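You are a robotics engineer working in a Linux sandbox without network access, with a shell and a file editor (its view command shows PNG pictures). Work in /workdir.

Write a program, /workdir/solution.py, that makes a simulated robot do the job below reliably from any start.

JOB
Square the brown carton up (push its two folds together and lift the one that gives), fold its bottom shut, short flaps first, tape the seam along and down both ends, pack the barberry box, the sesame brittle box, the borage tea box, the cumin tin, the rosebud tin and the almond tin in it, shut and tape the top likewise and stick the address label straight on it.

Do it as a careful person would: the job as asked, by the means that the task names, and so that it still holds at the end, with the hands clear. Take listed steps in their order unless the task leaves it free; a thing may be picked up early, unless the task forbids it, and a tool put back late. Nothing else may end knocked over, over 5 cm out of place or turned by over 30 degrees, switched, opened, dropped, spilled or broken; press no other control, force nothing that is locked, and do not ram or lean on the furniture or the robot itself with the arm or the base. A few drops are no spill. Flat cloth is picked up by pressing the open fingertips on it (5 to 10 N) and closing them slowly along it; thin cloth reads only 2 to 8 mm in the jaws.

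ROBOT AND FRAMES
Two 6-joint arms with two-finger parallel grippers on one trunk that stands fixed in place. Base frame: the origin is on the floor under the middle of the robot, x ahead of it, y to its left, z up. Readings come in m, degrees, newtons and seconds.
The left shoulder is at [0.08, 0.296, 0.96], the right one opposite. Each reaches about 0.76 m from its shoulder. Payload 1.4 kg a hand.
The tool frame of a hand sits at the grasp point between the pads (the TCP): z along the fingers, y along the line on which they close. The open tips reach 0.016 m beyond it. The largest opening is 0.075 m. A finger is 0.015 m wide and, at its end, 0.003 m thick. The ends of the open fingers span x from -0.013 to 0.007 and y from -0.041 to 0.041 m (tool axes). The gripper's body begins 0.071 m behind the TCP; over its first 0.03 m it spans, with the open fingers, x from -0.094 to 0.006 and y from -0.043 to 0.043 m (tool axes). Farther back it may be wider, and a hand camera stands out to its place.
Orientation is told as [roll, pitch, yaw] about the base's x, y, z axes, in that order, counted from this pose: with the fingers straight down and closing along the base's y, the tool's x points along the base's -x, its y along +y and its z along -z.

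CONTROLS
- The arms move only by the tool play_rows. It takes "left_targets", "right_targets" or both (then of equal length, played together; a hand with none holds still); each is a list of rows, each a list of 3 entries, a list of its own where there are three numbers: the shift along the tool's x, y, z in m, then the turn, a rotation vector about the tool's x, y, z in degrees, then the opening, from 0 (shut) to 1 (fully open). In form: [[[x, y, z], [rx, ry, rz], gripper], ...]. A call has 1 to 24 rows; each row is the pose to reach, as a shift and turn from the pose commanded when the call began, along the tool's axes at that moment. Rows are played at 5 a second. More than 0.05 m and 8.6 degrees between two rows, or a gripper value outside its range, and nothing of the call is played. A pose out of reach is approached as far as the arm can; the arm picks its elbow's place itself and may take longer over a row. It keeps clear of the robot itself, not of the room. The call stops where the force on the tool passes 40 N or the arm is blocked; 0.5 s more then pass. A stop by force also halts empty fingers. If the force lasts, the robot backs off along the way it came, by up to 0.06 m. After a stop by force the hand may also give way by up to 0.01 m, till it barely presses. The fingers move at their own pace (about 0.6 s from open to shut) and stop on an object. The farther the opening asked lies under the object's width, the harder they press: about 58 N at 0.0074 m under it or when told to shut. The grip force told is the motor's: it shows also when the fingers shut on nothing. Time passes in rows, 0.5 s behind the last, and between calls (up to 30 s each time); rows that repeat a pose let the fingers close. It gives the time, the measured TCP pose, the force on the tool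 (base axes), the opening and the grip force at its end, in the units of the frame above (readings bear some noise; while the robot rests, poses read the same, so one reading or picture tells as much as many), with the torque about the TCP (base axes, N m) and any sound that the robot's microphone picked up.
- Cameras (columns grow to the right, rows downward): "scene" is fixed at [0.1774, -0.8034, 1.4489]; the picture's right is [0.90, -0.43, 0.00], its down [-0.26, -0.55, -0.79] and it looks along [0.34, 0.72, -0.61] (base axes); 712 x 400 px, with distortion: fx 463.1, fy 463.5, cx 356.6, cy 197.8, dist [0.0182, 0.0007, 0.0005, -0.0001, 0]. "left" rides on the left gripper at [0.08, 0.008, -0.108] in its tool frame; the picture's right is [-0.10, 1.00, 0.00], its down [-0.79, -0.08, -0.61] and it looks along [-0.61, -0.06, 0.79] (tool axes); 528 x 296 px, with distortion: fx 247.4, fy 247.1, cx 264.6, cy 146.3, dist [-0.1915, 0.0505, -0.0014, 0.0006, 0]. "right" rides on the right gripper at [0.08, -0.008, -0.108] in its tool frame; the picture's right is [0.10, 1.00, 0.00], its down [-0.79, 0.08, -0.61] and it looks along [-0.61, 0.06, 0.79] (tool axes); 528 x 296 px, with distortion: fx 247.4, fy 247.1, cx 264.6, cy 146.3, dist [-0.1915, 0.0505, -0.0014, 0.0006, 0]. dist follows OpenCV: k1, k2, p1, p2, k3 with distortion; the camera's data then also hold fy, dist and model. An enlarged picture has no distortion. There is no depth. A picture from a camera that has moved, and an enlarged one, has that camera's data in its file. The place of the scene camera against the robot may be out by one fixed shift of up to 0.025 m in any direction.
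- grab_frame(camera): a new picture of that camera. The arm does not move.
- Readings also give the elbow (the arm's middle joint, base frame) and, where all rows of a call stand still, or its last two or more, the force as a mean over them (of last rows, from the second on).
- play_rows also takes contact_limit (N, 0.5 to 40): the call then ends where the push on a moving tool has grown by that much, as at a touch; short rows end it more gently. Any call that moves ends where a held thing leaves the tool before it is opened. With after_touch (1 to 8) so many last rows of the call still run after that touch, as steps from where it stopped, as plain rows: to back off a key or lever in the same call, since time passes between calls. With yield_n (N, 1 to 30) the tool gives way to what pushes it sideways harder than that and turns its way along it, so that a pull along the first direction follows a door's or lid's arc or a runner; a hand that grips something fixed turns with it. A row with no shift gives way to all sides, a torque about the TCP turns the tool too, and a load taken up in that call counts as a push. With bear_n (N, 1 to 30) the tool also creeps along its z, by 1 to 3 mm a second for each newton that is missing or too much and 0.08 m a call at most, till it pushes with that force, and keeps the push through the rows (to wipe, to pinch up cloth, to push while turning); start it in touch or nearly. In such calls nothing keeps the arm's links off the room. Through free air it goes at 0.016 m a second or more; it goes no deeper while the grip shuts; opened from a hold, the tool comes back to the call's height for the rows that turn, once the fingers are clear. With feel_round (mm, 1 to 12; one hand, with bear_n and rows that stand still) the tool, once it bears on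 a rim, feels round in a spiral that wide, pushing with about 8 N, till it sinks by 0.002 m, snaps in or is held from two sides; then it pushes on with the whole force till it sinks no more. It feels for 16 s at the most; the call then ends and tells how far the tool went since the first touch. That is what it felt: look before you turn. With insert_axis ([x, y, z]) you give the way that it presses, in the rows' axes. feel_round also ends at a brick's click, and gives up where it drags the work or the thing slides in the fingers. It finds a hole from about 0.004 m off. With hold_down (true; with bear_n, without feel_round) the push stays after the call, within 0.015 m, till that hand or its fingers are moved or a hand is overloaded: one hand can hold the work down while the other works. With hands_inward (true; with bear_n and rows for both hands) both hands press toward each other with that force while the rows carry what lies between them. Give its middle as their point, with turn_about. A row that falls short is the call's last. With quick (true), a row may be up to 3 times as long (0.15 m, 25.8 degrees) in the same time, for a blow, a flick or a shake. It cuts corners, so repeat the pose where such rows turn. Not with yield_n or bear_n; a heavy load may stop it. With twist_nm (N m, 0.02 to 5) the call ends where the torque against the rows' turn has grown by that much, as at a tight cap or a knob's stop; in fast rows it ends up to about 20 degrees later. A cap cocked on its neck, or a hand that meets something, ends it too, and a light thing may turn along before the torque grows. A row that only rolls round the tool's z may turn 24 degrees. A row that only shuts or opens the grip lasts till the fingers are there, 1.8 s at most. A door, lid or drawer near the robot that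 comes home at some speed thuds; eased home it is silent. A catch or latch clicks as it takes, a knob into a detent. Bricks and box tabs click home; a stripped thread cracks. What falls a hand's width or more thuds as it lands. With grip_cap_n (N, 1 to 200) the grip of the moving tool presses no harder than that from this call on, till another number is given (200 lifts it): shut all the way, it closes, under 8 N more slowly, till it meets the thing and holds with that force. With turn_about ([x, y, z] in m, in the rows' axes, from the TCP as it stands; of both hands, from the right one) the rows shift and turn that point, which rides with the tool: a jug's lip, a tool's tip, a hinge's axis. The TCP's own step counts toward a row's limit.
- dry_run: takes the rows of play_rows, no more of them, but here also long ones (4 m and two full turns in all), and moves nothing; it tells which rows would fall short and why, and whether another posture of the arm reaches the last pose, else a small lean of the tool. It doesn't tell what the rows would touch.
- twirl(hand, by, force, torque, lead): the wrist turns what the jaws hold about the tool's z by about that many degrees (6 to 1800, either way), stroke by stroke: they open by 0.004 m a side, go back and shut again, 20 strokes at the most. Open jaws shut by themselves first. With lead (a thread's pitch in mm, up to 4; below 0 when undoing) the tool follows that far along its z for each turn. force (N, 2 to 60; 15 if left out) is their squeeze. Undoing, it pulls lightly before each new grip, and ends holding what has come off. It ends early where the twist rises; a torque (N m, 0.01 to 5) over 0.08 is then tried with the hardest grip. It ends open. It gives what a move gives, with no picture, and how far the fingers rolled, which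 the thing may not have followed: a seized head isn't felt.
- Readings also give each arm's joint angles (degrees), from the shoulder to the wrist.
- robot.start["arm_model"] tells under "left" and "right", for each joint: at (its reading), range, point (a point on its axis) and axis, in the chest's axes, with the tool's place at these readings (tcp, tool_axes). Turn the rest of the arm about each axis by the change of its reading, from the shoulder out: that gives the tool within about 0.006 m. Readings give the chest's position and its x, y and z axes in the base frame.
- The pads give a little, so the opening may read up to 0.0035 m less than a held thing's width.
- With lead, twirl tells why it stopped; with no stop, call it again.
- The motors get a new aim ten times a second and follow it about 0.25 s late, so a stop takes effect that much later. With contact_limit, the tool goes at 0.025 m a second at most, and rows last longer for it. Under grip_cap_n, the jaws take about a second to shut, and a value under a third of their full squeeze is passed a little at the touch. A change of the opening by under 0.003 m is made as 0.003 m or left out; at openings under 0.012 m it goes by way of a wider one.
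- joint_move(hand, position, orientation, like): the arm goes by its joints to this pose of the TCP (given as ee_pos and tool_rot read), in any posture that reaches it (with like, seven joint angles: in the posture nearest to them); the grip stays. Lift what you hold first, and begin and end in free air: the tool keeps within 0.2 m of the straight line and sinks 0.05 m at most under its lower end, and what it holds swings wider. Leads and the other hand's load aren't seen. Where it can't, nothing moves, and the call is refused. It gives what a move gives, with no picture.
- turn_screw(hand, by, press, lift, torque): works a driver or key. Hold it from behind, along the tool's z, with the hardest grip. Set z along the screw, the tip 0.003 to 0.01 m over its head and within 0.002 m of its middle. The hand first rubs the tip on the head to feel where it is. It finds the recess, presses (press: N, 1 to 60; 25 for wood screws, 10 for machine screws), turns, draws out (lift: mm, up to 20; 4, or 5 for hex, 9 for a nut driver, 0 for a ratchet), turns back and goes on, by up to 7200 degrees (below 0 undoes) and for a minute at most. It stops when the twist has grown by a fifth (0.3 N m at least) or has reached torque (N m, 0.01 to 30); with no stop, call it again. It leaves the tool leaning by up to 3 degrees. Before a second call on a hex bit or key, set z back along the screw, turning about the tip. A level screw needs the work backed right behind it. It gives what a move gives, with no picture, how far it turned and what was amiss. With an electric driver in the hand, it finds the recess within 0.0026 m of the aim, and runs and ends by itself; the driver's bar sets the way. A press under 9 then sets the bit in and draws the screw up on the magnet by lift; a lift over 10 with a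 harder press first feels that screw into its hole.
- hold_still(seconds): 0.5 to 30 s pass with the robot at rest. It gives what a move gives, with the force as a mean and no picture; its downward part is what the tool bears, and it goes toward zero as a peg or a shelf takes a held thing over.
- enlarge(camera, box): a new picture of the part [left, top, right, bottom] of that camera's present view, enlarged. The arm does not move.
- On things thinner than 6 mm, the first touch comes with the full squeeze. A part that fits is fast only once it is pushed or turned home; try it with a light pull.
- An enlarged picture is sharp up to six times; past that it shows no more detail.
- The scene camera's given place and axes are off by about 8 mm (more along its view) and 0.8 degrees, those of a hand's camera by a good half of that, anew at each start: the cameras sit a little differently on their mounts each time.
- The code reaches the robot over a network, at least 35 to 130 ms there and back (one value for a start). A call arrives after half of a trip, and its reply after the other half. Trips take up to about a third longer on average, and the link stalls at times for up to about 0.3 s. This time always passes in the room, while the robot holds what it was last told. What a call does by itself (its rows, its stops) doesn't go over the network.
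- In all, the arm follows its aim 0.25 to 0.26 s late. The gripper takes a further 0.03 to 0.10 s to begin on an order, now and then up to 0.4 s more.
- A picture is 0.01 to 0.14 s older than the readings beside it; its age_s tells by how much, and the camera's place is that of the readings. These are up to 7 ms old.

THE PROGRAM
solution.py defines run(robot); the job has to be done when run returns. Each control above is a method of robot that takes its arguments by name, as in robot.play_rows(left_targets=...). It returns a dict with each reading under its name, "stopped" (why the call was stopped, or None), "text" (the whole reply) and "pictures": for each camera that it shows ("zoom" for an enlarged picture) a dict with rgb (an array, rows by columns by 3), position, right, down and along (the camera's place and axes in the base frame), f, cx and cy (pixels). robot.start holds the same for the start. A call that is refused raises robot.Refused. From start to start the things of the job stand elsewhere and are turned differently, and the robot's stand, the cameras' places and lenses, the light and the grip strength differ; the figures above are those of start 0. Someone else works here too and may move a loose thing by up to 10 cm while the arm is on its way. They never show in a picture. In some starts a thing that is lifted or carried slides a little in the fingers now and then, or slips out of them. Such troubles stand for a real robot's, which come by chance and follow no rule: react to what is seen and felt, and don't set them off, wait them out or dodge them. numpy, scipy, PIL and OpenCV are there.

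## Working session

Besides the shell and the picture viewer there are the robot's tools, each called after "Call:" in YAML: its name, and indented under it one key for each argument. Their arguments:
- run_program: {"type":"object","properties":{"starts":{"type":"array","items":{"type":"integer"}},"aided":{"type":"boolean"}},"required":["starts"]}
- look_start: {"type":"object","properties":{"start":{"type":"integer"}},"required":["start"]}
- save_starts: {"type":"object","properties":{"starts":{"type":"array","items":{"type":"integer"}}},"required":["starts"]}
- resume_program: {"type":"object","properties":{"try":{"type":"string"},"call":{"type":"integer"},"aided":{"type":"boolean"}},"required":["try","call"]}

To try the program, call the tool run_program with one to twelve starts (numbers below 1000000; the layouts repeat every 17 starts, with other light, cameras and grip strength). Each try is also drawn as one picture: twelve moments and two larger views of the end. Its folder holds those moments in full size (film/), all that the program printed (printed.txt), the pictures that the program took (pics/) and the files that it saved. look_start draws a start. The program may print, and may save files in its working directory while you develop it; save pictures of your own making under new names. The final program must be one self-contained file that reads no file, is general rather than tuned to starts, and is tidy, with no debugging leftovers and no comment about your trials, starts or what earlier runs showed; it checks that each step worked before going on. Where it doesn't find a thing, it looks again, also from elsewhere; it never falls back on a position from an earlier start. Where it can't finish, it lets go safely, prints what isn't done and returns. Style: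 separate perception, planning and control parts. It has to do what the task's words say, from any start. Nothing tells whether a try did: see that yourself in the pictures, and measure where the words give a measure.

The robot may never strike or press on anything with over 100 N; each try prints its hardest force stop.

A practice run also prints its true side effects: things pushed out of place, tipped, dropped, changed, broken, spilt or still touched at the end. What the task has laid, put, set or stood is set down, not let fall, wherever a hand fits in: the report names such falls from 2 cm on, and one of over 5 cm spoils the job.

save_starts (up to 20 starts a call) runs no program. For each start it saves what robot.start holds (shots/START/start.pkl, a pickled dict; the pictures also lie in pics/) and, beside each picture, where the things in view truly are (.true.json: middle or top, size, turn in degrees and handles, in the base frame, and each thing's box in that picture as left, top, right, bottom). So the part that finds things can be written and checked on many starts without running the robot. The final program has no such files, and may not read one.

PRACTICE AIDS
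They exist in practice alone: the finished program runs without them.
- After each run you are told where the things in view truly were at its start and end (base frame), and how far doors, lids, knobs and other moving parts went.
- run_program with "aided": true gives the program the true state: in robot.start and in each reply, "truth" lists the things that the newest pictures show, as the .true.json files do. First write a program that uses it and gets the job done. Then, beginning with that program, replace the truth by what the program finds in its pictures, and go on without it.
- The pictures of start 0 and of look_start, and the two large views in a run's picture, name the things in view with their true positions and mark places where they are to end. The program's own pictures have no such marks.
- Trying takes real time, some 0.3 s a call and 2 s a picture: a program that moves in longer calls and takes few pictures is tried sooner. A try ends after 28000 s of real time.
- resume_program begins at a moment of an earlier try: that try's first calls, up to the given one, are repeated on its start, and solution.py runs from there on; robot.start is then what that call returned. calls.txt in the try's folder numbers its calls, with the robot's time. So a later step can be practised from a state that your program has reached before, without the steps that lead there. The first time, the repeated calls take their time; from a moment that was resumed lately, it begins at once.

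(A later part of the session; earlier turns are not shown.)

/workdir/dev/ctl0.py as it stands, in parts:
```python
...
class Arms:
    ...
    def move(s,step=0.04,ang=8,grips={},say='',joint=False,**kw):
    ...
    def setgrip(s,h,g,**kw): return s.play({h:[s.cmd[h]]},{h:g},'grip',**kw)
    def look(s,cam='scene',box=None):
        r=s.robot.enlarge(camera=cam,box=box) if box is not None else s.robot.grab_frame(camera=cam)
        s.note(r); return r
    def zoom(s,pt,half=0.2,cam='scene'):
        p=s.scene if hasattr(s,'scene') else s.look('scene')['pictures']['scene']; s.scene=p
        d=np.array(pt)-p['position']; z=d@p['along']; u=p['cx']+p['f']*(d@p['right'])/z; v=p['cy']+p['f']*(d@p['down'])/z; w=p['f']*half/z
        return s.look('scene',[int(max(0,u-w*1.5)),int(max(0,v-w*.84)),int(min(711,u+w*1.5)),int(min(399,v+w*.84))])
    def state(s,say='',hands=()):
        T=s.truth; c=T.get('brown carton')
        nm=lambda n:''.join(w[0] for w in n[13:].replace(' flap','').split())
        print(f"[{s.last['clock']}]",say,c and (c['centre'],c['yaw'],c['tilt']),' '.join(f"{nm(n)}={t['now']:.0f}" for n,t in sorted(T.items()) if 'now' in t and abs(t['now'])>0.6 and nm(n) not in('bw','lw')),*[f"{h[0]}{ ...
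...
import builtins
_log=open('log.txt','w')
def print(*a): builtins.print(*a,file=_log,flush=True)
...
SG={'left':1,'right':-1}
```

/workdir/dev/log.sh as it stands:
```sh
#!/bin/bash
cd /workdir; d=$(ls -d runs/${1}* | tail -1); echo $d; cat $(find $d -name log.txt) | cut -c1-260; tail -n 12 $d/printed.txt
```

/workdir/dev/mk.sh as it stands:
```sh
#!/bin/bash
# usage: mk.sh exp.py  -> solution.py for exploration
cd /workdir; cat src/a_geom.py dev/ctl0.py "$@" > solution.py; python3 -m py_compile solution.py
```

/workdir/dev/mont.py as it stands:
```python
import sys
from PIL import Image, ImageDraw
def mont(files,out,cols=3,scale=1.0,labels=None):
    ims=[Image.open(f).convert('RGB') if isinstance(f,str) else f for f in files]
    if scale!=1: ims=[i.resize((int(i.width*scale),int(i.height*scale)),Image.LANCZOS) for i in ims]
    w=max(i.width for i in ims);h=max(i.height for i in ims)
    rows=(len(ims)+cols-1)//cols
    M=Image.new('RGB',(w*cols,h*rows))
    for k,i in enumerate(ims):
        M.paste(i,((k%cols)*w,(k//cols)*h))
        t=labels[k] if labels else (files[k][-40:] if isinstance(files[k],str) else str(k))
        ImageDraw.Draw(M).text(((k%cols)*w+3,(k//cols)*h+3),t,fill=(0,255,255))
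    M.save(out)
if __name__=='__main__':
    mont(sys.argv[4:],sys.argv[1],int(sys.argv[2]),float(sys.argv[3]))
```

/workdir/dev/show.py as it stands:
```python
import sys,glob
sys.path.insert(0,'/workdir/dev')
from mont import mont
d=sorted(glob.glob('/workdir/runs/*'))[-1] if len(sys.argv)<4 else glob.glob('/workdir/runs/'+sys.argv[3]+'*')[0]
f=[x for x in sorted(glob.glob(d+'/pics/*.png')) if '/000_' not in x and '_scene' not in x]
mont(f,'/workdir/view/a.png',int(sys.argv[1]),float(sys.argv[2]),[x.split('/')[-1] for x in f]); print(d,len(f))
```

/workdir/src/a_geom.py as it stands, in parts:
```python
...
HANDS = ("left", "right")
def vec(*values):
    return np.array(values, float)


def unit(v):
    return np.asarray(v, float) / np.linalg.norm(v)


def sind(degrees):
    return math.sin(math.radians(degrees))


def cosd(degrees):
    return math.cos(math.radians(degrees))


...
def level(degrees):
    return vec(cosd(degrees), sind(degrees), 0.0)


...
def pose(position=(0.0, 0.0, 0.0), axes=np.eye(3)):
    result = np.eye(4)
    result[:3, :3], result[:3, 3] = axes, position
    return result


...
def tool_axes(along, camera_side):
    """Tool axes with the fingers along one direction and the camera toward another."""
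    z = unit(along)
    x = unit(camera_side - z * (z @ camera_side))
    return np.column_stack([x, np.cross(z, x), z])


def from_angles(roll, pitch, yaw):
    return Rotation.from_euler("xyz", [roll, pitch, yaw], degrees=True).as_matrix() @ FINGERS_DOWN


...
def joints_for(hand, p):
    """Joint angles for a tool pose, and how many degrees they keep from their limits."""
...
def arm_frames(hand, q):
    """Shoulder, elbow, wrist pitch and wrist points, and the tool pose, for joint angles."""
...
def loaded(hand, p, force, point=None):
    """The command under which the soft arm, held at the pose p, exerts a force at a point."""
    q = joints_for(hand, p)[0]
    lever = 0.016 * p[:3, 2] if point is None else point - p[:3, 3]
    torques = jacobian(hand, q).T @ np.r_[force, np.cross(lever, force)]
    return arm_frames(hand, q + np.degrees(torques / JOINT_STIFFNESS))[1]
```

Call:
resume_program:
  try: "012_start13"
  call: 37
  aided: true

```text
start 13: the program ran to its end; ended at 67 s after 14 calls; force stops 0; side effects: pc carton right is still touched; pc carton left is still touched; picture: runs/013_start13/film.png
truly, at the start (base frame, m): brown carton middle [0.398, 0.084, 0.742], turned -90.0 degrees; barberry box middle [0.627, 0.404, 0.758], turned -34.0 degrees; brown carton inside top [0.353, 0.084, 0.818], turned -90.0 degrees; sesame brittle box middle [0.387, 0.292, 0.755], turned 38.0 degrees; borage tea box middle [0.587, 0.266, 0.76], turned -62.0 degrees; cumin tin middle [0.424, 0.397, 0.759], turned -56.0 degrees; rosebud tin middle [0.282, 0.316, 0.76], turned 137.0 degrees; almond tin middle [0.305, 0.409, 0.76], turned -60.0 degrees; address label middle [0.558, -0.449, 0.815], turned -81.0 degrees; brown carton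 back bottom flap middle [0.308, -0.065, 0.751], turned to 0.0 degrees (shut 90.0, open 0.0); brown carton right bottom flap middle [0.311, -0.1, 0.744], turned to -0.0 degrees (shut 90.0, open 0.0); brown carton front bottom flap middle [0.309, 0.085, 0.742], turned to 0.0 degrees (shut 90.0, open 0.0); brown carton left bottom flap middle [0.313, 0.12, 0.748], turned to 0.0 degrees (shut 90.0, open 0.0); brown carton back wall middle [0.397, -0.066, 0.751], turned to 178.0 degrees (shut 90.0, open 0.0); brown carton right wall middle [0.396, -0.101, 0.744], turned to 2.0 degrees (shut 90.0, open 0.0); brown carton left wall middle [0.398, 0.119, 0.748], turned to 2.0 degrees (shut 90.0, open 0.0)
truly, at the end (base frame, m): brown carton middle [0.4, 0.159, 0.755], turned -92.0 degrees; barberry box middle [0.627, 0.404, 0.758], turned -34.0 degrees; brown carton inside top [0.356, 0.169, 0.831], turned -92.0 degrees; sesame brittle box middle [0.389, 0.311, 0.755], turned 24.0 degrees; borage tea box middle [0.587, 0.266, 0.76], turned -62.0 degrees; cumin tin middle [0.424, 0.397, 0.759], turned -56.0 degrees; rosebud tin middle [0.282, 0.316, 0.76], turned 137.0 degrees; almond tin middle [0.305, 0.409, 0.76], turned -60.0 degrees; address label middle [0.558, -0.449, 0.815], turned -81.0 degrees; brown carton left wall middle [0.402, 0.208, 0.789], turned to 29.0 degrees (shut 90.0, open 0.0); brown carton right wall middle [0.395, -0.012, 0.813], turned to 29.0 degrees (shut 90.0, open 0.0); brown carton left bottom flap middle [0.317, 0.211, 0.789], turned to -0.0 degrees (shut 90.0, open 0.0); brown carton back wall middle [0.396, 0.038, 0.847], turned to 151.0 degrees (shut 90.0, open 0.0); brown carton right bottom flap middle [0.31, -0.009, 0.813], turned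 to 0.6 degrees (shut 90.0, open 0.0); brown carton left top flap middle [0.486, 0.206, 0.789], turned to 0.3 degrees (shut 90.0, open 0.0); brown carton right top flap middle [0.48, -0.015, 0.813], turned to -0.0 degrees (shut 90.0, open 0.0)
truly, parts that move: brown carton back bottom flap turns from 90 (shut) to 0 (open) degrees: 0 at the start, 0 to 0.1 on the way, 0.1 at the end; brown carton right bottom flap turns from 90 (shut) to 0 (open) degrees: -0 at the start, -0 to 1.4 on the way, 0.6 at the end; brown carton front bottom flap turns from 90 (shut) to 0 (open) degrees: 0 at the start, 0 to 1 on the way, 1 at the end; brown carton left bottom flap turns from 90 (shut) to 0 (open) degrees: 0 at the start, 0 to 0 on the way, -0 at the end; brown carton back wall turns from 90 (shut) to 0 (open) degrees: 178 at the start, 65.5 to 178 on the way, 151 at the end; brown carton right wall turns from 90 (shut) to 0 (open) degrees: 2 at the start, 2 to 114.5 on the way, 29 at the end; brown carton left wall turns from 90 (shut) to 0 (open) degrees: 2 at the start, 2 to 114.5 on the way, 29 at the end; brown carton right top flap turns from 90 (shut) to 0 (open) degrees: -0 at the start, -0 to -0 on the way, -0 at the end
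```

```bash
cd /workdir; dev/log.sh; python3 dev/show.py 2 1
```

```text
runs/013_start13
[49.2] start ([0.392, 0.066, 0.742], -93.0, 0) rw=53 l[0.3968 0.2532 0.9558] F[ 0.4 -0.8 -0.7] r[ 0.3943 -0.098   0.9426] F[1.1 0.  0.8]
  !! margin right -0.7473653364526882 [array([  2.,  44., 164., -89.,  56., -85.])]
[54.8] down ([0.392, 0.066, 0.742], -93.0, 0) lt=1 rw=53 l[0.3976 0.2046 0.8201] F[1.3 1.6 3.2] r[ 0.3673 -0.1776  0.7964] F[ 2.7 -3.   5.1]
  !! margin right -6.135449488180626 [array([ 18.,  43., 162., -94.,  42., -75.])]
[56.2]  l [0.3946 0.1822 0.8207] err[2.8 2.2 1.3] 0.4d F[-1.6  2.4  3.4] w0.075 r [ 0.3658 -0.1686  0.7942] err[ -13.  -101.3  -25.2] 4.6d F[ 0.5 -1.5  0.2] w0.0745  right hand out of reach, approached as far as the arm can: row 2 (row 2: joint 4 at its end (1
[56.2] closed ([0.392, 0.066, 0.742], -93.0, 0) fb=1 lt=1 rw=53 l[0.3946 0.1822 0.8207] F[-1.6  2.4  3.4] r[ 0.3658 -0.1686  0.7942] F[ 0.5 -1.5  0.2]
  !! margin right -3.9265519176389034 [array([ 30.,  40., 157., -92.,  35., -70.])]
[57.4]  l [0.383  0.1668 0.8231] err[ 5.5  5.7 -1.5] 2.4d F[-0.5  1.4  2.8] w0.075 r [ 0.3673 -0.1554  0.8015] err[  -2.6 -110.2  -32. ] 7.8d F[-0.1 -1.2  0.2] w0.0745  right hand out of reach, approached as far as the arm can: row 3 (row 3: joint 4 at its end
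[57.4] 7N ([0.392, 0.066, 0.742], -93.0, 0) fb=1 lt=1 rw=53 l[0.383  0.1668 0.8231] F[-0.5  1.4  2.8] r[ 0.3673 -0.1554  0.8015] F[-0.1 -1.2  0.2]
[59.6] up ([0.417, 0.054, 0.807], -83.0, 33) fb=1 lt=1 rw=53 l[0.3941 0.1519 0.8877] F[ 1.   0.9 -1.1] r[ 0.3919 -0.067   0.9206] F[-1.1 -0.7 -5.2]
  !! margin left -3.997243976865775 [array([ -4.,  48.,  74.,  92., -64.,  91.])]
[63.2]  l [0.4032 0.1395 0.9179] err[ 1.9 -3.5 12.5] 5.3d F[-1.   0.4  2.4] w0.075 r [ 0.3848 -0.0686  0.9212] err[-2.8 -2.3 13.9] 3.1d F[-6.6 -0.1 -0.7] w0.0746  left hand out of reach, approached as far as the arm can: row 15 (row 15: joint 4 at its end (1 i
[63.2] turned ([0.4, 0.094, 0.787], -93.0, 24) fb=1 lt=1 rw=42 l[0.4032 0.1395 0.9179] F[-1.   0.4  2.4] r[ 0.3848 -0.0686  0.9212] F[-6.6 -0.1 -0.7]
  !! margin left 0.6010923949475995 [array([ -4.,  50.,  77.,  87., -64.,  91.])]
[65.1] set ([0.404, 0.149, 0.789], -93.0, 26) fb=1 lt=1 rb=1 rw=14 l[0.4001 0.1426 0.8782] F[1.  0.7 3.1] r[ 0.391  -0.0666  0.88  ] F[-0.4 -1.7  0.3]
  !! margin left -9.285260719113126 [array([  4.,  53.,  72.,  97., -55., 101.])]
[66.5]  l [0.3956 0.1595 0.8688] err[ -7.9 -53.9  -0.9] 3.2d F[1.8 0.1 1.2] w0.0749 r [ 0.3902 -0.0916  0.8746] err[ 4.9 42.2  4.9] 3.5d F[-2.6  1.6 -0.7] w0.0745  left hand out of reach, approached as far as the arm can: row 4 (row 4: joint 4 at its end (1 is
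[66.5] free ([0.4, 0.159, 0.755], -92.0, 7) fb=1 rw=29 l[0.3956 0.1595 0.8688] F[1.8 0.1 1.2] r[ 0.3902 -0.0916  0.8746] F[-2.6  1.6 -0.7]
/workdir/runs/013_start13 4
```

View /workdir/view/a.png

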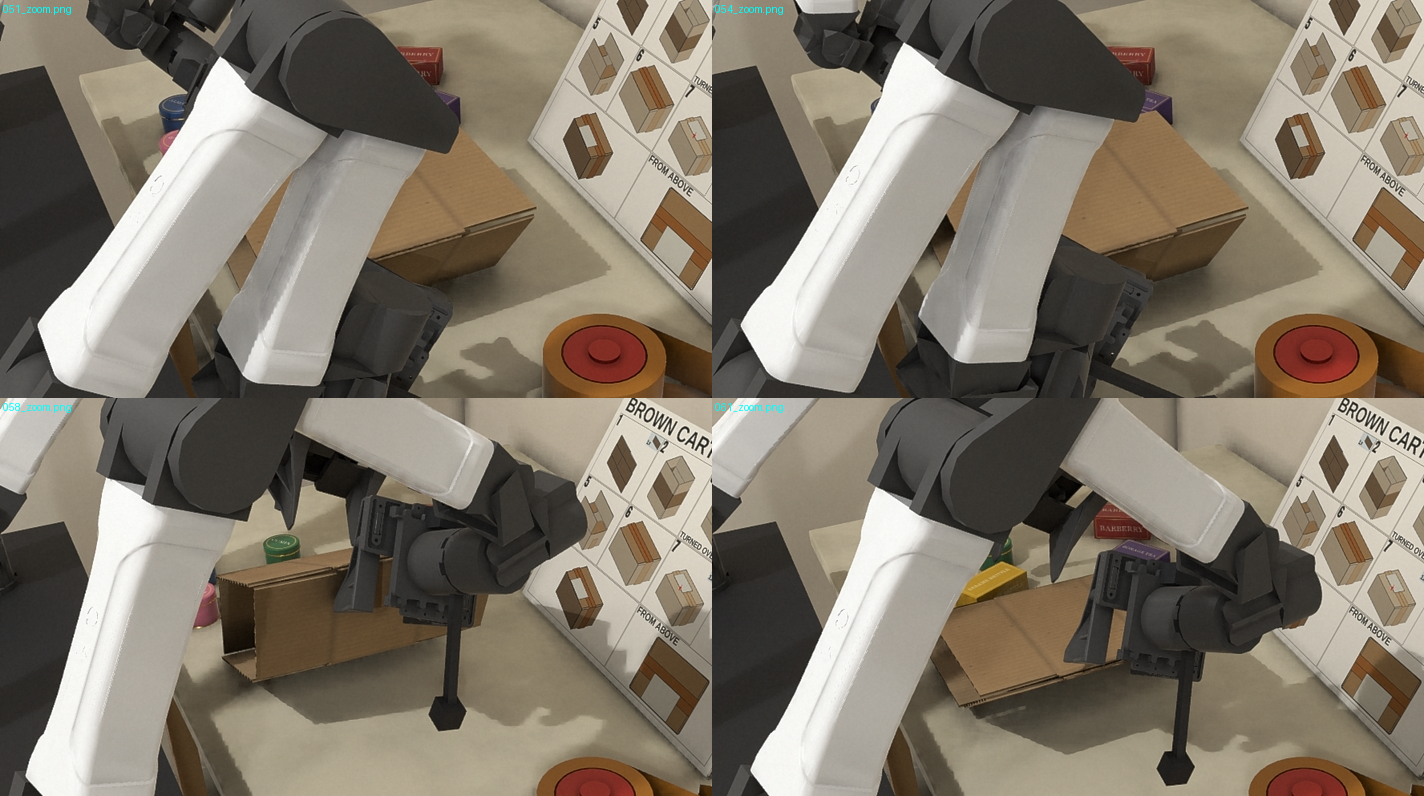

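```bash
cd /workdir
cat >> dev/ctl0.py <<'E'
def lean(hand,u,lam,p=0):
    v=np.cross(u,Z); n=-Z*cosd(p)+v*sind(p)
    return tool_axes(-SG[hand]*u*sind(lam)+n*cosd(lam),-v*cosd(p)-Z*sind(p))
E
cat > dev/e3.py <<'E'
def run(robot):
    A=Arms(robot); A.look('scene'); A.state('start',HANDS)
    c0=np.array(A.truth['brown carton']['centre']); u=level(A.truth['brown carton']['yaw']+180); v=np.cross(u,Z)
    c0[2]=0.742
    W={'left':0.055,'right':0.095}
    def P(h,th,out=0): 
        d=-u*cosd(th)+Z*sind(th); n=u*sind(th)+Z*cosd(th)
        return c0+SG[h]*u*0.108+d*W[h]+SG[h]*n*(0.002+out)-v*0.033
    R={'left':lean('left',u,45),'right':lean('right',u,60)}
    K=lambda h,p:tip(p,R[h])
    A.move(left=K('left',P('left',53,0.02)+Z*0.1),right=K('right',P('right',53)+Z*0.1-u*0.07),joint=True,grips={'left':0,'right':0})
    A.move(left=K('left',P('left',53,0.01)),right=[K('right',P('right',53)-u*0.05+Z*0.02),K('right',P('right',53)-u*0.015)]); A.state('down',HANDS)
    A.zoom(c0+Z*0.07,0.25)
    def pinch(pl,pr,F):
        d=unit(pr-pl); return dict(left=loaded('left',K('left',pl),d*F),right=loaded('right',K('right',pr),-d*F))
    for th,F in((53,1),(65,2.5),(80,4),(90,5)):
        A.move(**pinch(P('left',th),P('right',th),F),step=0.006); A.state(th,HANDS)
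    pl,pr=P('left',90),P('right',90); mid=(pl+pr)/2; L=np.linalg.norm(pl-pr); d0=unit(pl-pr)
    for k in range(1,6):
        s=k/5; m=mid+Z*0.11*s+vec(0.03,-0.03,0)*s; d=unit(d0*(1-s)+u*s)
        A.move(**pinch(m+d*L/2,m-d*L/2,5),step=0.008); A.state(k,HANDS)
    A.zoom(m,0.25)
E
dev/mk.sh dev/e3.py; python3 - <<'E'
exec(open('/workdir/src/a_geom.py').read()); SG={'left':1,'right':-1}
src=open('/workdir/dev/ctl0.py').read(); exec(src[src.index('def lean'):])
def tip(p,R,back=0.016): return pose(np.array(p)-R[:,2]*back,R)
u=level(87)
for h,lam,ps in(('left',45,[(.36,.14,.79),(.36,.15,.9),(.39,.15,.93)]),('right',60,[(.36,-.17,.92),(.36,-.11,.82),(.36,-.04,.83),(.39,-.08,.93)])):
    for p in ps: q,m=joints_for(h,tip(p,lean(h,u,lam))); print(h,p,q.round(),round(m))
E
```

```text
left (0.36, 0.14, 0.79) [ -5.  36. 114.  28. -45.  -3.] 43
left (0.36, 0.15, 0.9) [ -4.  22. 105.  52. -45.  -1.] 36
left (0.39, 0.15, 0.93) [ -4.  26.  92.  61. -45.  -1.] 27
right (0.36, -0.17, 0.92) [ -5.  22. 110.  52.  60.  -4.] 28
right (0.36, -0.11, 0.82) [  5.  33. 123.  11.  59.  16.] 29
right (0.36, -0.04, 0.83) [ 17.  32. 124.  -6.  55.  35.] 33
right (0.39, -0.08, 0.93) [  9.  22. 108.  29.  58.  24.] 30
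```

Call:
resume_program:
  try: "012_start13"
  call: 37
  aided: true

```text
start 13: the program ran to its end; ended at 66 s after 15 calls; force stops 0; side effects: none; picture: runs/014_start13/film.png
truly, at the start (base frame, m): brown carton middle [0.398, 0.084, 0.742], turned -90.0 degrees; barberry box middle [0.627, 0.404, 0.758], turned -34.0 degrees; brown carton inside top [0.353, 0.084, 0.818], turned -90.0 degrees; sesame brittle box middle [0.387, 0.292, 0.755], turned 38.0 degrees; borage tea box middle [0.587, 0.266, 0.76], turned -62.0 degrees; cumin tin middle [0.424, 0.397, 0.759], turned -56.0 degrees; rosebud tin middle [0.282, 0.316, 0.76], turned 137.0 degrees; almond tin middle [0.305, 0.409, 0.76], turned -60.0 degrees; address label middle [0.558, -0.449, 0.815], turned -81.0 degrees; brown carton back bottom flap middle [0.308, -0.065, 0.751], turned to 0.0 degrees (shut 90.0, open 0.0); brown carton right bottom flap middle [0.311, -0.1, 0.744], turned to -0.0 degrees (shut 90.0, open 0.0); brown carton front bottom flap middle [0.309, 0.085, 0.742], turned to 0.0 degrees (shut 90.0, open 0.0); brown carton left bottom flap middle [0.313, 0.12, 0.748], turned to 0.0 degrees (shut 90.0, open 0.0); brown carton back wall middle [0.397, -0.066, 0.751], turned to 178.0 degrees (shut 90.0, open 0.0); brown carton right wall middle [0.396, -0.101, 0.744], turned to 2.0 degrees (shut 90.0, open 0.0); brown carton left wall middle [0.398, 0.119, 0.748], turned to 2.0 degrees (shut 90.0, open 0.0)
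truly, at the end (base frame, m): brown carton middle [0.399, 0.12, 0.742], turned -93.0 degrees; barberry box middle [0.627, 0.404, 0.758], turned -34.0 degrees; brown carton inside top [0.355, 0.122, 0.819], turned -93.0 degrees; sesame brittle box middle [0.387, 0.292, 0.755], turned 38.0 degrees; borage tea box middle [0.587, 0.266, 0.76], turned -62.0 degrees; cumin tin middle [0.424, 0.397, 0.759], turned -56.0 degrees; rosebud tin middle [0.282, 0.316, 0.76], turned 137.0 degrees; almond tin middle [0.305, 0.409, 0.76], turned -60.0 degrees; address label middle [0.558, -0.449, 0.815], turned -81.0 degrees; brown carton back wall middle [0.394, 0.024, 0.861], turned to 129.9 degrees (shut 90.0, open 0.0); brown carton left wall middle [0.403, 0.183, 0.802], turned to 50.1 degrees (shut 90.0, open 0.0); brown carton right wall middle [0.39, -0.039, 0.8], turned to 50.1 degrees (shut 90.0, open 0.0); brown carton back bottom flap middle [0.305, 0.029, 0.861], turned to 0.1 degrees (shut 90.0, open 0.0); brown carton right bottom flap middle [0.305, -0.035, 0.8], turned to -0.0 degrees (shut 90.0, open 0.0); brown carton left bottom flap middle [0.318, 0.188, 0.802], turned to -0.0 degrees (shut 90.0, open 0.0); brown carton back top flap middle [0.482, 0.019, 0.861], turned to 0.2 degrees (shut 90.0, open 0.0)
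truly, parts that move: brown carton back bottom flap turns from 90 (shut) to 0 (open) degrees: 0 at the start, 0 to 0.1 on the way, 0.1 at the end; brown carton right bottom flap turns from 90 (shut) to 0 (open) degrees: -0 at the start, -0 to -0 on the way, -0 at the end; brown carton front bottom flap turns from 90 (shut) to 0 (open) degrees: 0 at the start, 0 to 1 on the way, 1 at the end; brown carton left bottom flap turns from 90 (shut) to 0 (open) degrees: 0 at the start, 0 to 0 on the way, -0 at the end; brown carton back wall turns from 90 (shut) to 0 (open) degrees: 178 at the start, 125.6 to 178 on the way, 129.9 at the end; brown carton right wall turns from 90 (shut) to 0 (open) degrees: 2 at the start, 2 to 54.4 on the way, 50.1 at the end; brown carton left wall turns from 90 (shut) to 0 (open) degrees: 2 at the start, 2 to 54.4 on the way, 50.1 at the end; brown carton back top flap turns from 90 (shut) to 0 (open) degrees: 0.1 at the start, 0.1 to 0.2 on the way, 0.2 at the end
```

```bash
cd /workdir; dev/log.sh; python3 dev/show.py 2 1
```

```text
runs/014_start13
[49.2] start ([0.392, 0.066, 0.742], -93.0, 0) rw=53 l[0.3968 0.2532 0.9558] F[ 0.4 -0.8 -0.7] r[ 0.3943 -0.098   0.9426] F[1.1 0.  0.8]
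[52.6] down ([0.392, 0.066, 0.742], -93.0, 0) lt=1 rw=53 l[0.3666 0.1677 0.8062] F[0.9 0.8 0.9] r[ 0.349  -0.1271  0.8291] F[ 0.1 -1.4  1.5]
[54.0] 53 ([0.393, 0.069, 0.742], -93.0, 0) lt=1 rw=53 l[0.3662 0.1577 0.8023] F[-1.5  1.3  1.8] r[ 0.3496 -0.1152  0.8254] F[ 0.4 -2.9 -0.1]
[55.5] 65 ([0.392, 0.071, 0.748], -93.0, 3) lt=1 rw=54 l[0.3648 0.1632 0.8066] F[-0.8  0.8  1.1] r[ 0.3481 -0.099   0.8312] F[ 0.1 -2.7 -0.9]
[57.1] 80 ([0.392, 0.082, 0.761], -93.0, 10) fb=1 lt=1 rw=50 l[0.3638 0.1729 0.8126] F[0.2 0.7 0.8] r[ 0.3478 -0.0733  0.8409] F[ 1.1 -2.6 -2.5]
[58.6] 90 ([0.392, 0.092, 0.771], -93.0, 16) fb=1 lt=1 rw=44 l[0.3646 0.1786 0.8165] F[-0.8 -0.1  0.2] r[ 0.3476 -0.0541  0.8458] F[-0.3 -1.4 -1. ]
[60.0] 1 ([0.395, 0.097, 0.772], -93.0, 16) fb=1 lt=1 rw=46 l[0.3688 0.1742 0.839 ] F[-0.1  0.8 -0.6] r[ 0.3539 -0.057   0.8629] F[ 0.  -0.3 -1.4]
[61.4] 2 ([0.397, 0.099, 0.77], -92.0, 15) fb=1 lt=1 rw=49 l[0.3757 0.1682 0.8645] F[ 0.7  1.5 -2. ] r[ 0.3599 -0.0635  0.8804] F[ 1.3 -0.2 -0.5]
[62.8] 3 ([0.398, 0.101, 0.769], -92.0, 14) fb=1 lt=1 rw=52 l[0.3821 0.1616 0.8902] F[-5.5  0.2 -1.1] r[ 0.365  -0.0687  0.8998] F[-0.6 -0.1 -0.7]
[64.2] 4 ([0.399, 0.12, 0.742], -93.0, 0) fb=1 lt=1 rw=50 l[0.3875 0.1555 0.9156] F[ 0.2  0.6 -0.4] r[ 0.3716 -0.0736  0.9197] F[-0.4  0.9 -1.1]
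[65.6] 5 ([0.399, 0.12, 0.742], -93.0, 0) fb=1 lt=1 rw=50 l[0.3937 0.15   0.941 ] F[-1.3  0.4 -1.1] r[ 0.3775 -0.0789  0.939 ] F[0.5 0.7 1.1]
/workdir/runs/014_start13 2
```

View /workdir/view/a.png

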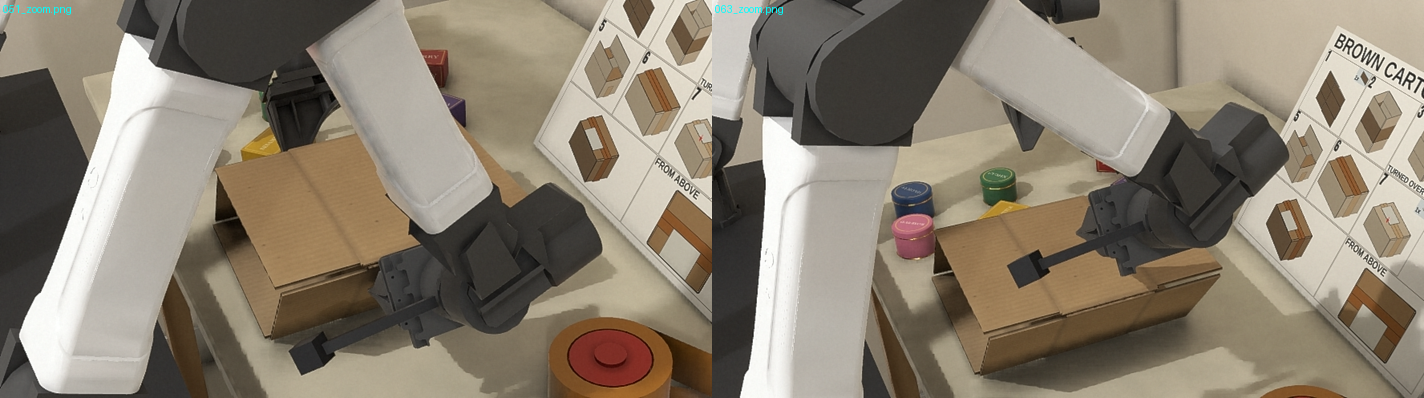

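```bash
cd /workdir
cat > dev/off.py <<'E'
import os
exec(open('/workdir/src/a_geom.py').read())
_s=open('/workdir/dev/ctl0.py').read().replace("open('log.txt','w')","__import__('sys').stdout"); exec(_s)
E
cat >> dev/ctl0.py <<'E'
def flapgrip(hand,u,e,beta):
    v=np.cross(u,Z); s=-SG[hand]
    return tool_axes((v*cosd(e)-Z*sind(e))*cosd(beta)+s*u*sind(beta),-s*u)
E
python3 - <<'E'
exec(open('/workdir/dev/off.py').read())
u=level(87)
for beta in (20,35,45):
  for p,e in(((.24,-.04,.88),25),((.28,-.02,.86),25),((.28,-.02,.86),35),((.28,-.02,1.0),70),((.28,-.02,1.0),90),((.45,-.02,.98),90),((.45,.04,.98),90),((.52,.04,.98),90)):
    T=pose(p,flapgrip('right',u,e,beta)); q,m=joints_for('right',T); print(beta,p,e,q.round(),round(m),arm_frames('right',q)[0][2:].round(2).tolist())
E
```

```text
20 (0.24, -0.04, 0.88) 25 [ 85.  10. 151. -25. -57. -40.] 24 [[0.08, -0.1, 1.01], [0.08, -0.05, 0.95]]
20 (0.28, -0.02, 0.86) 25 [ 77.  21. 147. -39. -51. -49.] 28 [[0.11, -0.08, 0.98], [0.12, -0.03, 0.93]]
20 (0.28, -0.02, 0.86) 35 [ 74.  14. 144. -21. -42. -41.] 31 [[0.12, -0.08, 1.01], [0.14, -0.03, 0.96]]
20 (0.28, -0.02, 1.0) 70 [ 59.   1. 102.  50.  -7. -33.] 38 [[0.2, -0.06, 1.23], [0.22, -0.03, 1.16]]
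20 (0.28, -0.02, 1.0) 90 [ 50.  11.  87.  65.  12. -35.] 23 [[0.27, -0.05, 1.24], [0.28, -0.04, 1.17]]
20 (0.45, -0.02, 0.98) 90 [ 34.  49.  34.  85.  16. -51.] 3 [[0.44, -0.04, 1.22], [0.45, -0.04, 1.15]]
20 (0.45, 0.04, 0.98) 90 [ 40.  61.  14.  92.  15. -45.] -21 [[0.42, 0.0, 1.21], [0.43, 0.01, 1.14]]
20 (0.52, 0.04, 0.98) 90 [ 35.  63.  14.  90.  16. -50.] -72 [[0.45, -0.02, 1.19], [0.47, -0.01, 1.12]]
35 (0.24, -0.04, 0.88) 25 [ 82.   9. 165. -56. -43. -55.] 10 [[0.08, -0.16, 0.98], [0.09, -0.09, 0.95]]
35 (0.28, -0.02, 0.86) 25 [ 73.  21. 160. -66. -35. -60.] 15 [[0.11, -0.14, 0.96], [0.13, -0.07, 0.93]]
35 (0.28, -0.02, 0.86) 35 [ 70.  11. 157. -46. -28. -52.] 18 [[0.12, -0.13, 0.99], [0.14, -0.07, 0.95]]
35 (0.28, -0.02, 1.0) 70 [ 54.  -9. 116.  34.   4. -38.] 54 [[0.19, -0.11, 1.21], [0.22, -0.08, 1.15]]
35 (0.28, -0.02, 1.0) 90 [ 45.   1. 102.  49.  22. -36.] 39 [[0.25, -0.1, 1.23], [0.28, -0.08, 1.16]]
35 (0.45, -0.02, 0.98) 90 [ 30.  34.  62.  63.  29. -52.] 25 [[0.42, -0.09, 1.21], [0.45, -0.08, 1.14]]
35 (0.45, 0.04, 0.98) 90 [ 36.  44.  47.  66.  26. -45.] 21 [[0.42, -0.04, 1.21], [0.45, -0.02, 1.14]]
35 (0.52, 0.04, 0.98) 90 [ 32.  63.  14.  82.  28. -50.] -33 [[0.47, -0.05, 1.2], [0.49, -0.03, 1.13]]
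45 (0.24, -0.04, 0.88) 25 [ 77.  12. 172. -74. -31. -61.] 3 [[0.09, -0.19, 0.97], [0.1, -0.12, 0.94]]
45 (0.28, -0.02, 0.86) 25 [ 68.  25. 165. -82. -22. -64.] 6 [[0.11, -0.16, 0.95], [0.14, -0.1, 0.92]]
45 (0.28, -0.02, 0.86) 35 [ 65.  13. 164. -61. -16. -56.] 11 [[0.13, -0.16, 0.98], [0.15, -0.1, 0.95]]
45 (0.28, -0.02, 1.0) 70 [ 50. -15. 124.  24.  13. -40.] 51 [[0.19, -0.15, 1.19], [0.22, -0.1, 1.14]]
45 (0.28, -0.02, 1.0) 90 [ 42.  -5. 112.  38.  30. -35.] 50 [[0.24, -0.14, 1.21], [0.28, -0.11, 1.15]]
45 (0.45, -0.02, 0.98) 90 [ 27.  29.  74.  51.  38. -51.] 37 [[0.42, -0.12, 1.2], [0.45, -0.11, 1.13]]
45 (0.45, 0.04, 0.98) 90 [ 33.  35.  65.  49.  35. -44.] 39 [[0.41, -0.07, 1.19], [0.45, -0.05, 1.13]]
45 (0.52, 0.04, 0.98) 90 [ 29.  63.  14.  75.  37. -48.] -6 [[0.48, -0.07, 1.19], [0.51, -0.05, 1.13]]
```

```bash
cd /workdir; tail -n 8 dev/ctl0.py; cat > dev/e3.py <<'E'
def run(robot):
    A=Arms(robot); A.look('scene'); A.state('start',HANDS)
    c0=np.array(A.truth['brown carton']['centre']); u=level(A.truth['brown carton']['yaw']+180); v=np.cross(u,Z); c0[2]=0.742
    th=53; edge=c0-u*0.15*cosd(th)+Z*0.15*sind(th)-v*0.125
    G=lambda e:flapgrip('right',u,e,30)
    R=G(28); g=edge+R[:,2]*0.012+Z*0.003
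    A.move(left=pose((0.3,0.3,0.98),from_angles(0,0,0)),right=pose(g-R[:,2]*0.06+Z*0.08,R),joint=True,grips={'right':0.7})
    A.move(right=[pose(g-R[:,2]*0.05,R),pose(g,R)],step=0.02); A.state('in',['right'])
    A.zoom(c0+Z*0.07,0.25)
    A.move(right=pose(g+Z*0.015,R),grips={'right':0.0},step=0.004,grip_cap_n=25); A.setgrip('right',0); A.state('grip',['right']); print(A.last['right_grip_width'],A.last['right_grip_force'])
    hinge=lambda p,e:pose(p,G(e))
    for p,e in((g+Z*0.07,60),(g+Z*0.13,85),(g+Z*0.135+v*0.05,92),(g+Z*0.135+v*0.1,92),(g+Z*0.125+v*0.15,90)):
        A.move(right=hinge(p,e),step=0.015,ang=5); A.state(e,['right'])
        if e in(85,90): A.zoom(c0+Z*0.12,0.25)
E
dev/mk.sh dev/e3.py
```

```text
    return pose(c+s*u*(0.11+out)-z*0.016,tool_axes(z,-s*u*cam))
SG={'left':1,'right':-1}
def lean(hand,u,lam,p=0):
    v=np.cross(u,Z); n=-Z*cosd(p)+v*sind(p)
    return tool_axes(-SG[hand]*u*sind(lam)+n*cosd(lam),-v*cosd(p)-Z*sind(p))
def flapgrip(hand,u,e,beta):
    v=np.cross(u,Z); s=-SG[hand]
    return tool_axes((v*cosd(e)-Z*sind(e))*cosd(beta)+s*u*sind(beta),-s*u)
```

Call:
resume_program:
  try: "012_start13"
  call: 37
  aided: true

```text
start 13: the program ran to its end; ended at 68 s after 14 calls; force stops 0; side effects: none; picture: runs/015_start13/film.png
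truly, at the start (base frame, m): brown carton middle [0.398, 0.084, 0.742], turned -90.0 degrees; barberry box middle [0.627, 0.404, 0.758], turned -34.0 degrees; brown carton inside top [0.353, 0.084, 0.818], turned -90.0 degrees; sesame brittle box middle [0.387, 0.292, 0.755], turned 38.0 degrees; borage tea box middle [0.587, 0.266, 0.76], turned -62.0 degrees; cumin tin middle [0.424, 0.397, 0.759], turned -56.0 degrees; rosebud tin middle [0.282, 0.316, 0.76], turned 137.0 degrees; almond tin middle [0.305, 0.409, 0.76], turned -60.0 degrees; address label middle [0.558, -0.449, 0.815], turned -81.0 degrees; brown carton back bottom flap middle [0.308, -0.065, 0.751], turned to 0.0 degrees (shut 90.0, open 0.0); brown carton right bottom flap middle [0.311, -0.1, 0.744], turned to -0.0 degrees (shut 90.0, open 0.0); brown carton front bottom flap middle [0.309, 0.085, 0.742], turned to 0.0 degrees (shut 90.0, open 0.0); brown carton left bottom flap middle [0.313, 0.12, 0.748], turned to 0.0 degrees (shut 90.0, open 0.0); brown carton back wall middle [0.397, -0.066, 0.751], turned to 178.0 degrees (shut 90.0, open 0.0); brown carton right wall middle [0.396, -0.101, 0.744], turned to 2.0 degrees (shut 90.0, open 0.0); brown carton left wall middle [0.398, 0.119, 0.748], turned to 2.0 degrees (shut 90.0, open 0.0)
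truly, at the end (base frame, m): brown carton middle [0.398, 0.063, 0.742], turned -90.0 degrees; barberry box middle [0.627, 0.404, 0.758], turned -34.0 degrees; brown carton inside top [0.354, 0.063, 0.818], turned -90.0 degrees; sesame brittle box middle [0.387, 0.292, 0.755], turned 38.0 degrees; borage tea box middle [0.587, 0.266, 0.76], turned -62.0 degrees; cumin tin middle [0.424, 0.397, 0.759], turned -56.0 degrees; rosebud tin middle [0.282, 0.316, 0.76], turned 137.0 degrees; almond tin middle [0.305, 0.409, 0.76], turned -60.0 degrees; address label middle [0.558, -0.449, 0.815], turned -81.0 degrees; brown carton back wall middle [0.398, -0.029, 0.864], turned to 127.9 degrees (shut 90.0, open 0.0); brown carton back top flap middle [0.487, -0.03, 0.864], turned to 0.1 degrees (shut 90.0, open 0.0); brown carton back bottom flap middle [0.309, -0.028, 0.864], turned to -0.3 degrees (shut 90.0, open 0.0); brown carton right wall middle [0.397, -0.095, 0.802], turned to 52.1 degrees (shut 90.0, open 0.0); brown carton right top flap middle [0.482, -0.095, 0.802], turned to 0.0 degrees (shut 90.0, open 0.0); brown carton right bottom flap middle [0.312, -0.094, 0.802], turned to 0.0 degrees (shut 90.0, open 0.0); brown carton left wall middle [0.399, 0.128, 0.804], turned to 52.1 degrees (shut 90.0, open 0.0)
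truly, parts that move: brown carton back bottom flap turns from 90 (shut) to 0 (open) degrees: 0 at the start, -0.3 to 0 on the way, -0.3 at the end; brown carton right bottom flap turns from 90 (shut) to 0 (open) degrees: -0 at the start, -0 to -0 on the way, 0 at the end; brown carton front bottom flap turns from 90 (shut) to 0 (open) degrees: 0 at the start, 0 to 1 on the way, 1 at the end; brown carton left bottom flap turns from 90 (shut) to 0 (open) degrees: 0 at the start, 0 to 0 on the way, -0 at the end; brown carton back wall turns from 90 (shut) to 0 (open) degrees: 178 at the start, 127.1 to 178 on the way, 127.9 at the end; brown carton right wall turns from 90 (shut) to 0 (open) degrees: 2 at the start, 2 to 52.9 on the way, 52.1 at the end; brown carton left wall turns from 90 (shut) to 0 (open) degrees: 2 at the start, 2 to 52.9 on the way, 52.1 at the end; brown carton back top flap turns from 90 (shut) to 0 (open) degrees: 0.1 at the start, 0.1 to 0.1 on the way, 0.1 at the end
```

```bash
cd /workdir; dev/log.sh; python3 dev/show.py 3 0.8
```

```text
runs/015_start13
[49.2] start ([0.392, 0.066, 0.742], -93.0, 0) rw=53 l[0.3968 0.2532 0.9558] F[ 0.4 -0.8 -0.7] r[ 0.3943 -0.098   0.9426] F[1.1 0.  0.8]
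[56.0] in ([0.392, 0.066, 0.742], -93.0, 0) fb=1 rw=53 r[ 0.2693 -0.0144  0.8623] F[-2.3 -2.4  2. ]
[59.2] grip ([0.398, 0.063, 0.742], -90.0, 0) fb=1 rw=52 r[ 0.2703 -0.0141  0.8762] F[ 0.4 -1.1 -0.3]
0.0 37.5
[61.2] 60 ([0.398, 0.063, 0.742], -90.0, 0) fb=1 rw=52 r[ 0.2691 -0.0147  0.9285] F[-3.1 -3.9 -2.5]
[62.9] 85 ([0.398, 0.063, 0.742], -90.0, 0) fb=1 rw=52 r[ 0.2706 -0.0141  0.9933] F[-2.1 -1.1 -2.4]
[64.4] 92 ([0.398, 0.063, 0.742], -90.0, 0) fb=1 rw=52 r[ 0.3199 -0.0162  0.9972] F[-4.5 -3.2 -4. ]
[65.8] 92 ([0.398, 0.063, 0.742], -90.0, 0) fb=1 rw=52 r[ 0.3692 -0.0183  0.9989] F[-2.9 -1.8 -1.5]
[67.4] 90 ([0.398, 0.063, 0.742], -90.0, 0) fb=1 rw=52 r[ 0.4187 -0.0205  0.9876] F[-6.4 -3.6 -3.5]
/workdir/runs/015_start13 3
```

View /workdir/view/a.png

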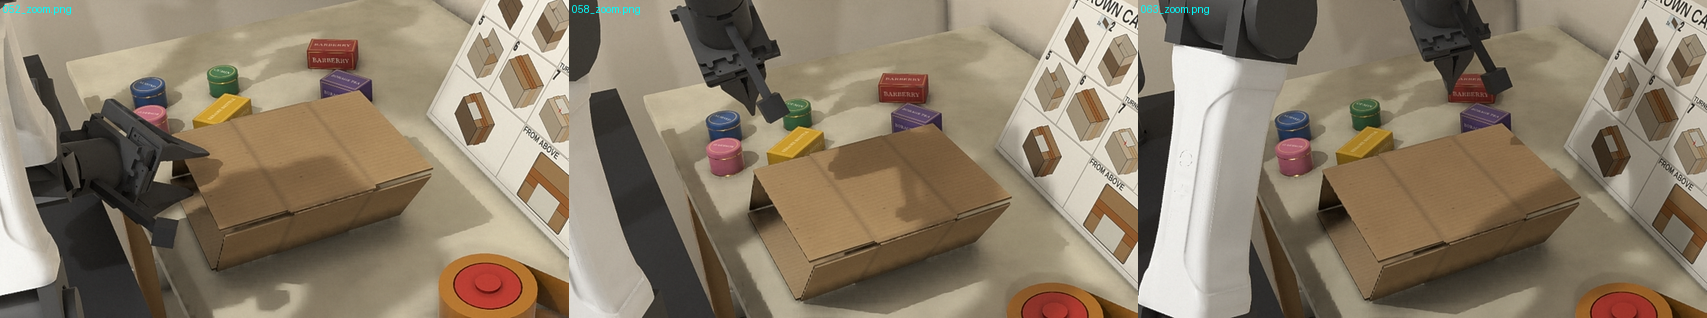

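```bash
cd /workdir; sed -i "s/g=edge+R\[:,2\]\*0.012+Z\*0.003/g=edge+R[:,2]*0.04+Z*0.006/; s/'right':0.7/'right':1.0/; s/pose(g-R\[:,2\]\*0.06+Z\*0.08,R)/pose(g-R[:,2]*0.08+Z*0.06,R)/; s/pose(g-R\[:,2\]\*0.05,R)/pose(g-R[:,2]*0.07,R)/; s/g+Z\*0.015,R/g+Z*0.02,R/; s/g+Z\*0.135/g+Z*0.125/g; s/g+Z\*0.125+v\*0.15/g+Z*0.11+v*0.15/; s/g+Z\*0.13,85/g+Z*0.12,85/" dev/e3.py; dev/mk.sh dev/e3.py
```

```text
(no output)
```

Call:
resume_program:
  try: "012_start13"
  call: 37
  aided: true

```text
start 13: the program ran to its end; ended at 69 s after 14 calls; force stops 0; side effects: none; picture: runs/016_start13/film.png
truly, at the start (base frame, m): brown carton middle [0.398, 0.084, 0.742], turned -90.0 degrees; barberry box middle [0.627, 0.404, 0.758], turned -34.0 degrees; brown carton inside top [0.353, 0.084, 0.818], turned -90.0 degrees; sesame brittle box middle [0.387, 0.292, 0.755], turned 38.0 degrees; borage tea box middle [0.587, 0.266, 0.76], turned -62.0 degrees; cumin tin middle [0.424, 0.397, 0.759], turned -56.0 degrees; rosebud tin middle [0.282, 0.316, 0.76], turned 137.0 degrees; almond tin middle [0.305, 0.409, 0.76], turned -60.0 degrees; address label middle [0.558, -0.449, 0.815], turned -81.0 degrees; brown carton back bottom flap middle [0.308, -0.065, 0.751], turned to 0.0 degrees (shut 90.0, open 0.0); brown carton right bottom flap middle [0.311, -0.1, 0.744], turned to -0.0 degrees (shut 90.0, open 0.0); brown carton front bottom flap middle [0.309, 0.085, 0.742], turned to 0.0 degrees (shut 90.0, open 0.0); brown carton left bottom flap middle [0.313, 0.12, 0.748], turned to 0.0 degrees (shut 90.0, open 0.0); brown carton back wall middle [0.397, -0.066, 0.751], turned to 178.0 degrees (shut 90.0, open 0.0); brown carton right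 wall middle [0.396, -0.101, 0.744], turned to 2.0 degrees (shut 90.0, open 0.0); brown carton left wall middle [0.398, 0.119, 0.748], turned to 2.0 degrees (shut 90.0, open 0.0)
truly, at the end (base frame, m): brown carton middle [0.409, 0.065, 0.742], turned -90.0 degrees; barberry box middle [0.627, 0.404, 0.758], turned -34.0 degrees; brown carton inside top [0.364, 0.065, 0.818], turned -90.0 degrees; sesame brittle box middle [0.387, 0.292, 0.755], turned 38.0 degrees; borage tea box middle [0.587, 0.266, 0.76], turned -62.0 degrees; cumin tin middle [0.424, 0.397, 0.759], turned -56.0 degrees; rosebud tin middle [0.282, 0.316, 0.76], turned 137.0 degrees; almond tin middle [0.305, 0.409, 0.76], turned -60.0 degrees; address label middle [0.558, -0.449, 0.815], turned -81.0 degrees; brown carton back wall middle [0.408, -0.031, 0.861], turned to 129.8 degrees (shut 90.0, open 0.0); brown carton back top flap middle [0.497, -0.031, 0.861], turned to 0.1 degrees (shut 90.0, open 0.0); brown carton back bottom flap middle [0.32, -0.03, 0.861], turned to 0.3 degrees (shut 90.0, open 0.0); brown carton right wall middle [0.408, -0.094, 0.8], turned to 50.2 degrees (shut 90.0, open 0.0); brown carton right top flap middle [0.493, -0.095, 0.8], turned to 0.0 degrees (shut 90.0, open 0.0); brown carton left wall middle [0.409, 0.129, 0.803], turned to 50.2 degrees (shut 90.0, open 0.0); brown carton left top flap middle [0.494, 0.128, 0.802], turned to 1.1 degrees (shut 90.0, open 0.0)
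truly, parts that move: brown carton back bottom flap turns from 90 (shut) to 0 (open) degrees: 0 at the start, 0 to 0.3 on the way, 0.3 at the end; brown carton right bottom flap turns from 90 (shut) to 0 (open) degrees: -0 at the start, -0 to -0 on the way, 0 at the end; brown carton front bottom flap turns from 90 (shut) to 0 (open) degrees: 0 at the start, 0 to 1 on the way, 1 at the end; brown carton left bottom flap turns from 90 (shut) to 0 (open) degrees: 0 at the start, 0 to 0 on the way, -0 at the end; brown carton back wall turns from 90 (shut) to 0 (open) degrees: 178 at the start, 127.1 to 178 on the way, 129.8 at the end; brown carton right wall turns from 90 (shut) to 0 (open) degrees: 2 at the start, 2 to 52.9 on the way, 50.2 at the end; brown carton left wall turns from 90 (shut) to 0 (open) degrees: 2 at the start, 2 to 52.9 on the way, 50.2 at the end; brown carton back top flap turns from 90 (shut) to 0 (open) degrees: 0.1 at the start, 0.1 to 0.1 on the way, 0.1 at the end
```

```bash
cd /workdir; dev/log.sh; python3 dev/show.py 3 0.8
```

```text
runs/016_start13
[49.2] start ([0.392, 0.066, 0.742], -93.0, 0) rw=53 l[0.3968 0.2532 0.9558] F[ 0.4 -0.8 -0.7] r[ 0.3943 -0.098   0.9426] F[1.1 0.  0.8]
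[55.2]  r [ 0.2348 -0.0317  0.896 ] err[-59.2 -32.5  44.5] 0.8d F[-0.1  1.4 -1.6] w0.075  right hand out of reach, approached as far as the arm can: row 4 (row 4: the arm would meet the robot's body; short by 0.013 m and 0.0 degrees)
[55.2] in ([0.392, 0.066, 0.742], -93.0, 0) fb=1 rw=53 r[ 0.2348 -0.0317  0.896 ] F[-0.1  1.4 -1.6]
[60.6] grip ([0.409, 0.065, 0.742], -90.0, 0) fb=1 rw=50 r[ 0.2941 -0.0016  0.8711] F[ 0.  -0.3  0. ]
0.0 10.5
[62.6] 60 ([0.409, 0.065, 0.742], -90.0, 0) fb=1 rw=50 r[ 0.2932 -0.0018  0.9168] F[-0.6 -0.1 -1.8]
[64.2] 85 ([0.409, 0.065, 0.742], -90.0, 0) fb=1 rw=50 r[ 0.2946 -0.0016  0.97  ] F[-4.1 -4.1 -3.2]
[65.8] 92 ([0.409, 0.065, 0.742], -90.0, 0) fb=1 rw=50 r[ 0.3439 -0.0034  0.9749] F[-5.7 -3.  -2.7]
[67.2] 92 ([0.409, 0.065, 0.742], -90.0, 0) fb=1 rw=50 r[ 0.394  -0.0061  0.9757] F[-5.3 -1.7 -2.5]
[68.6] 90 ([0.409, 0.065, 0.742], -90.0, 0) fb=1 lt=1 rw=50 r[ 0.4426 -0.0072  0.9603] F[-7.7 -4.  -2.6]
/workdir/runs/016_start13 3
```

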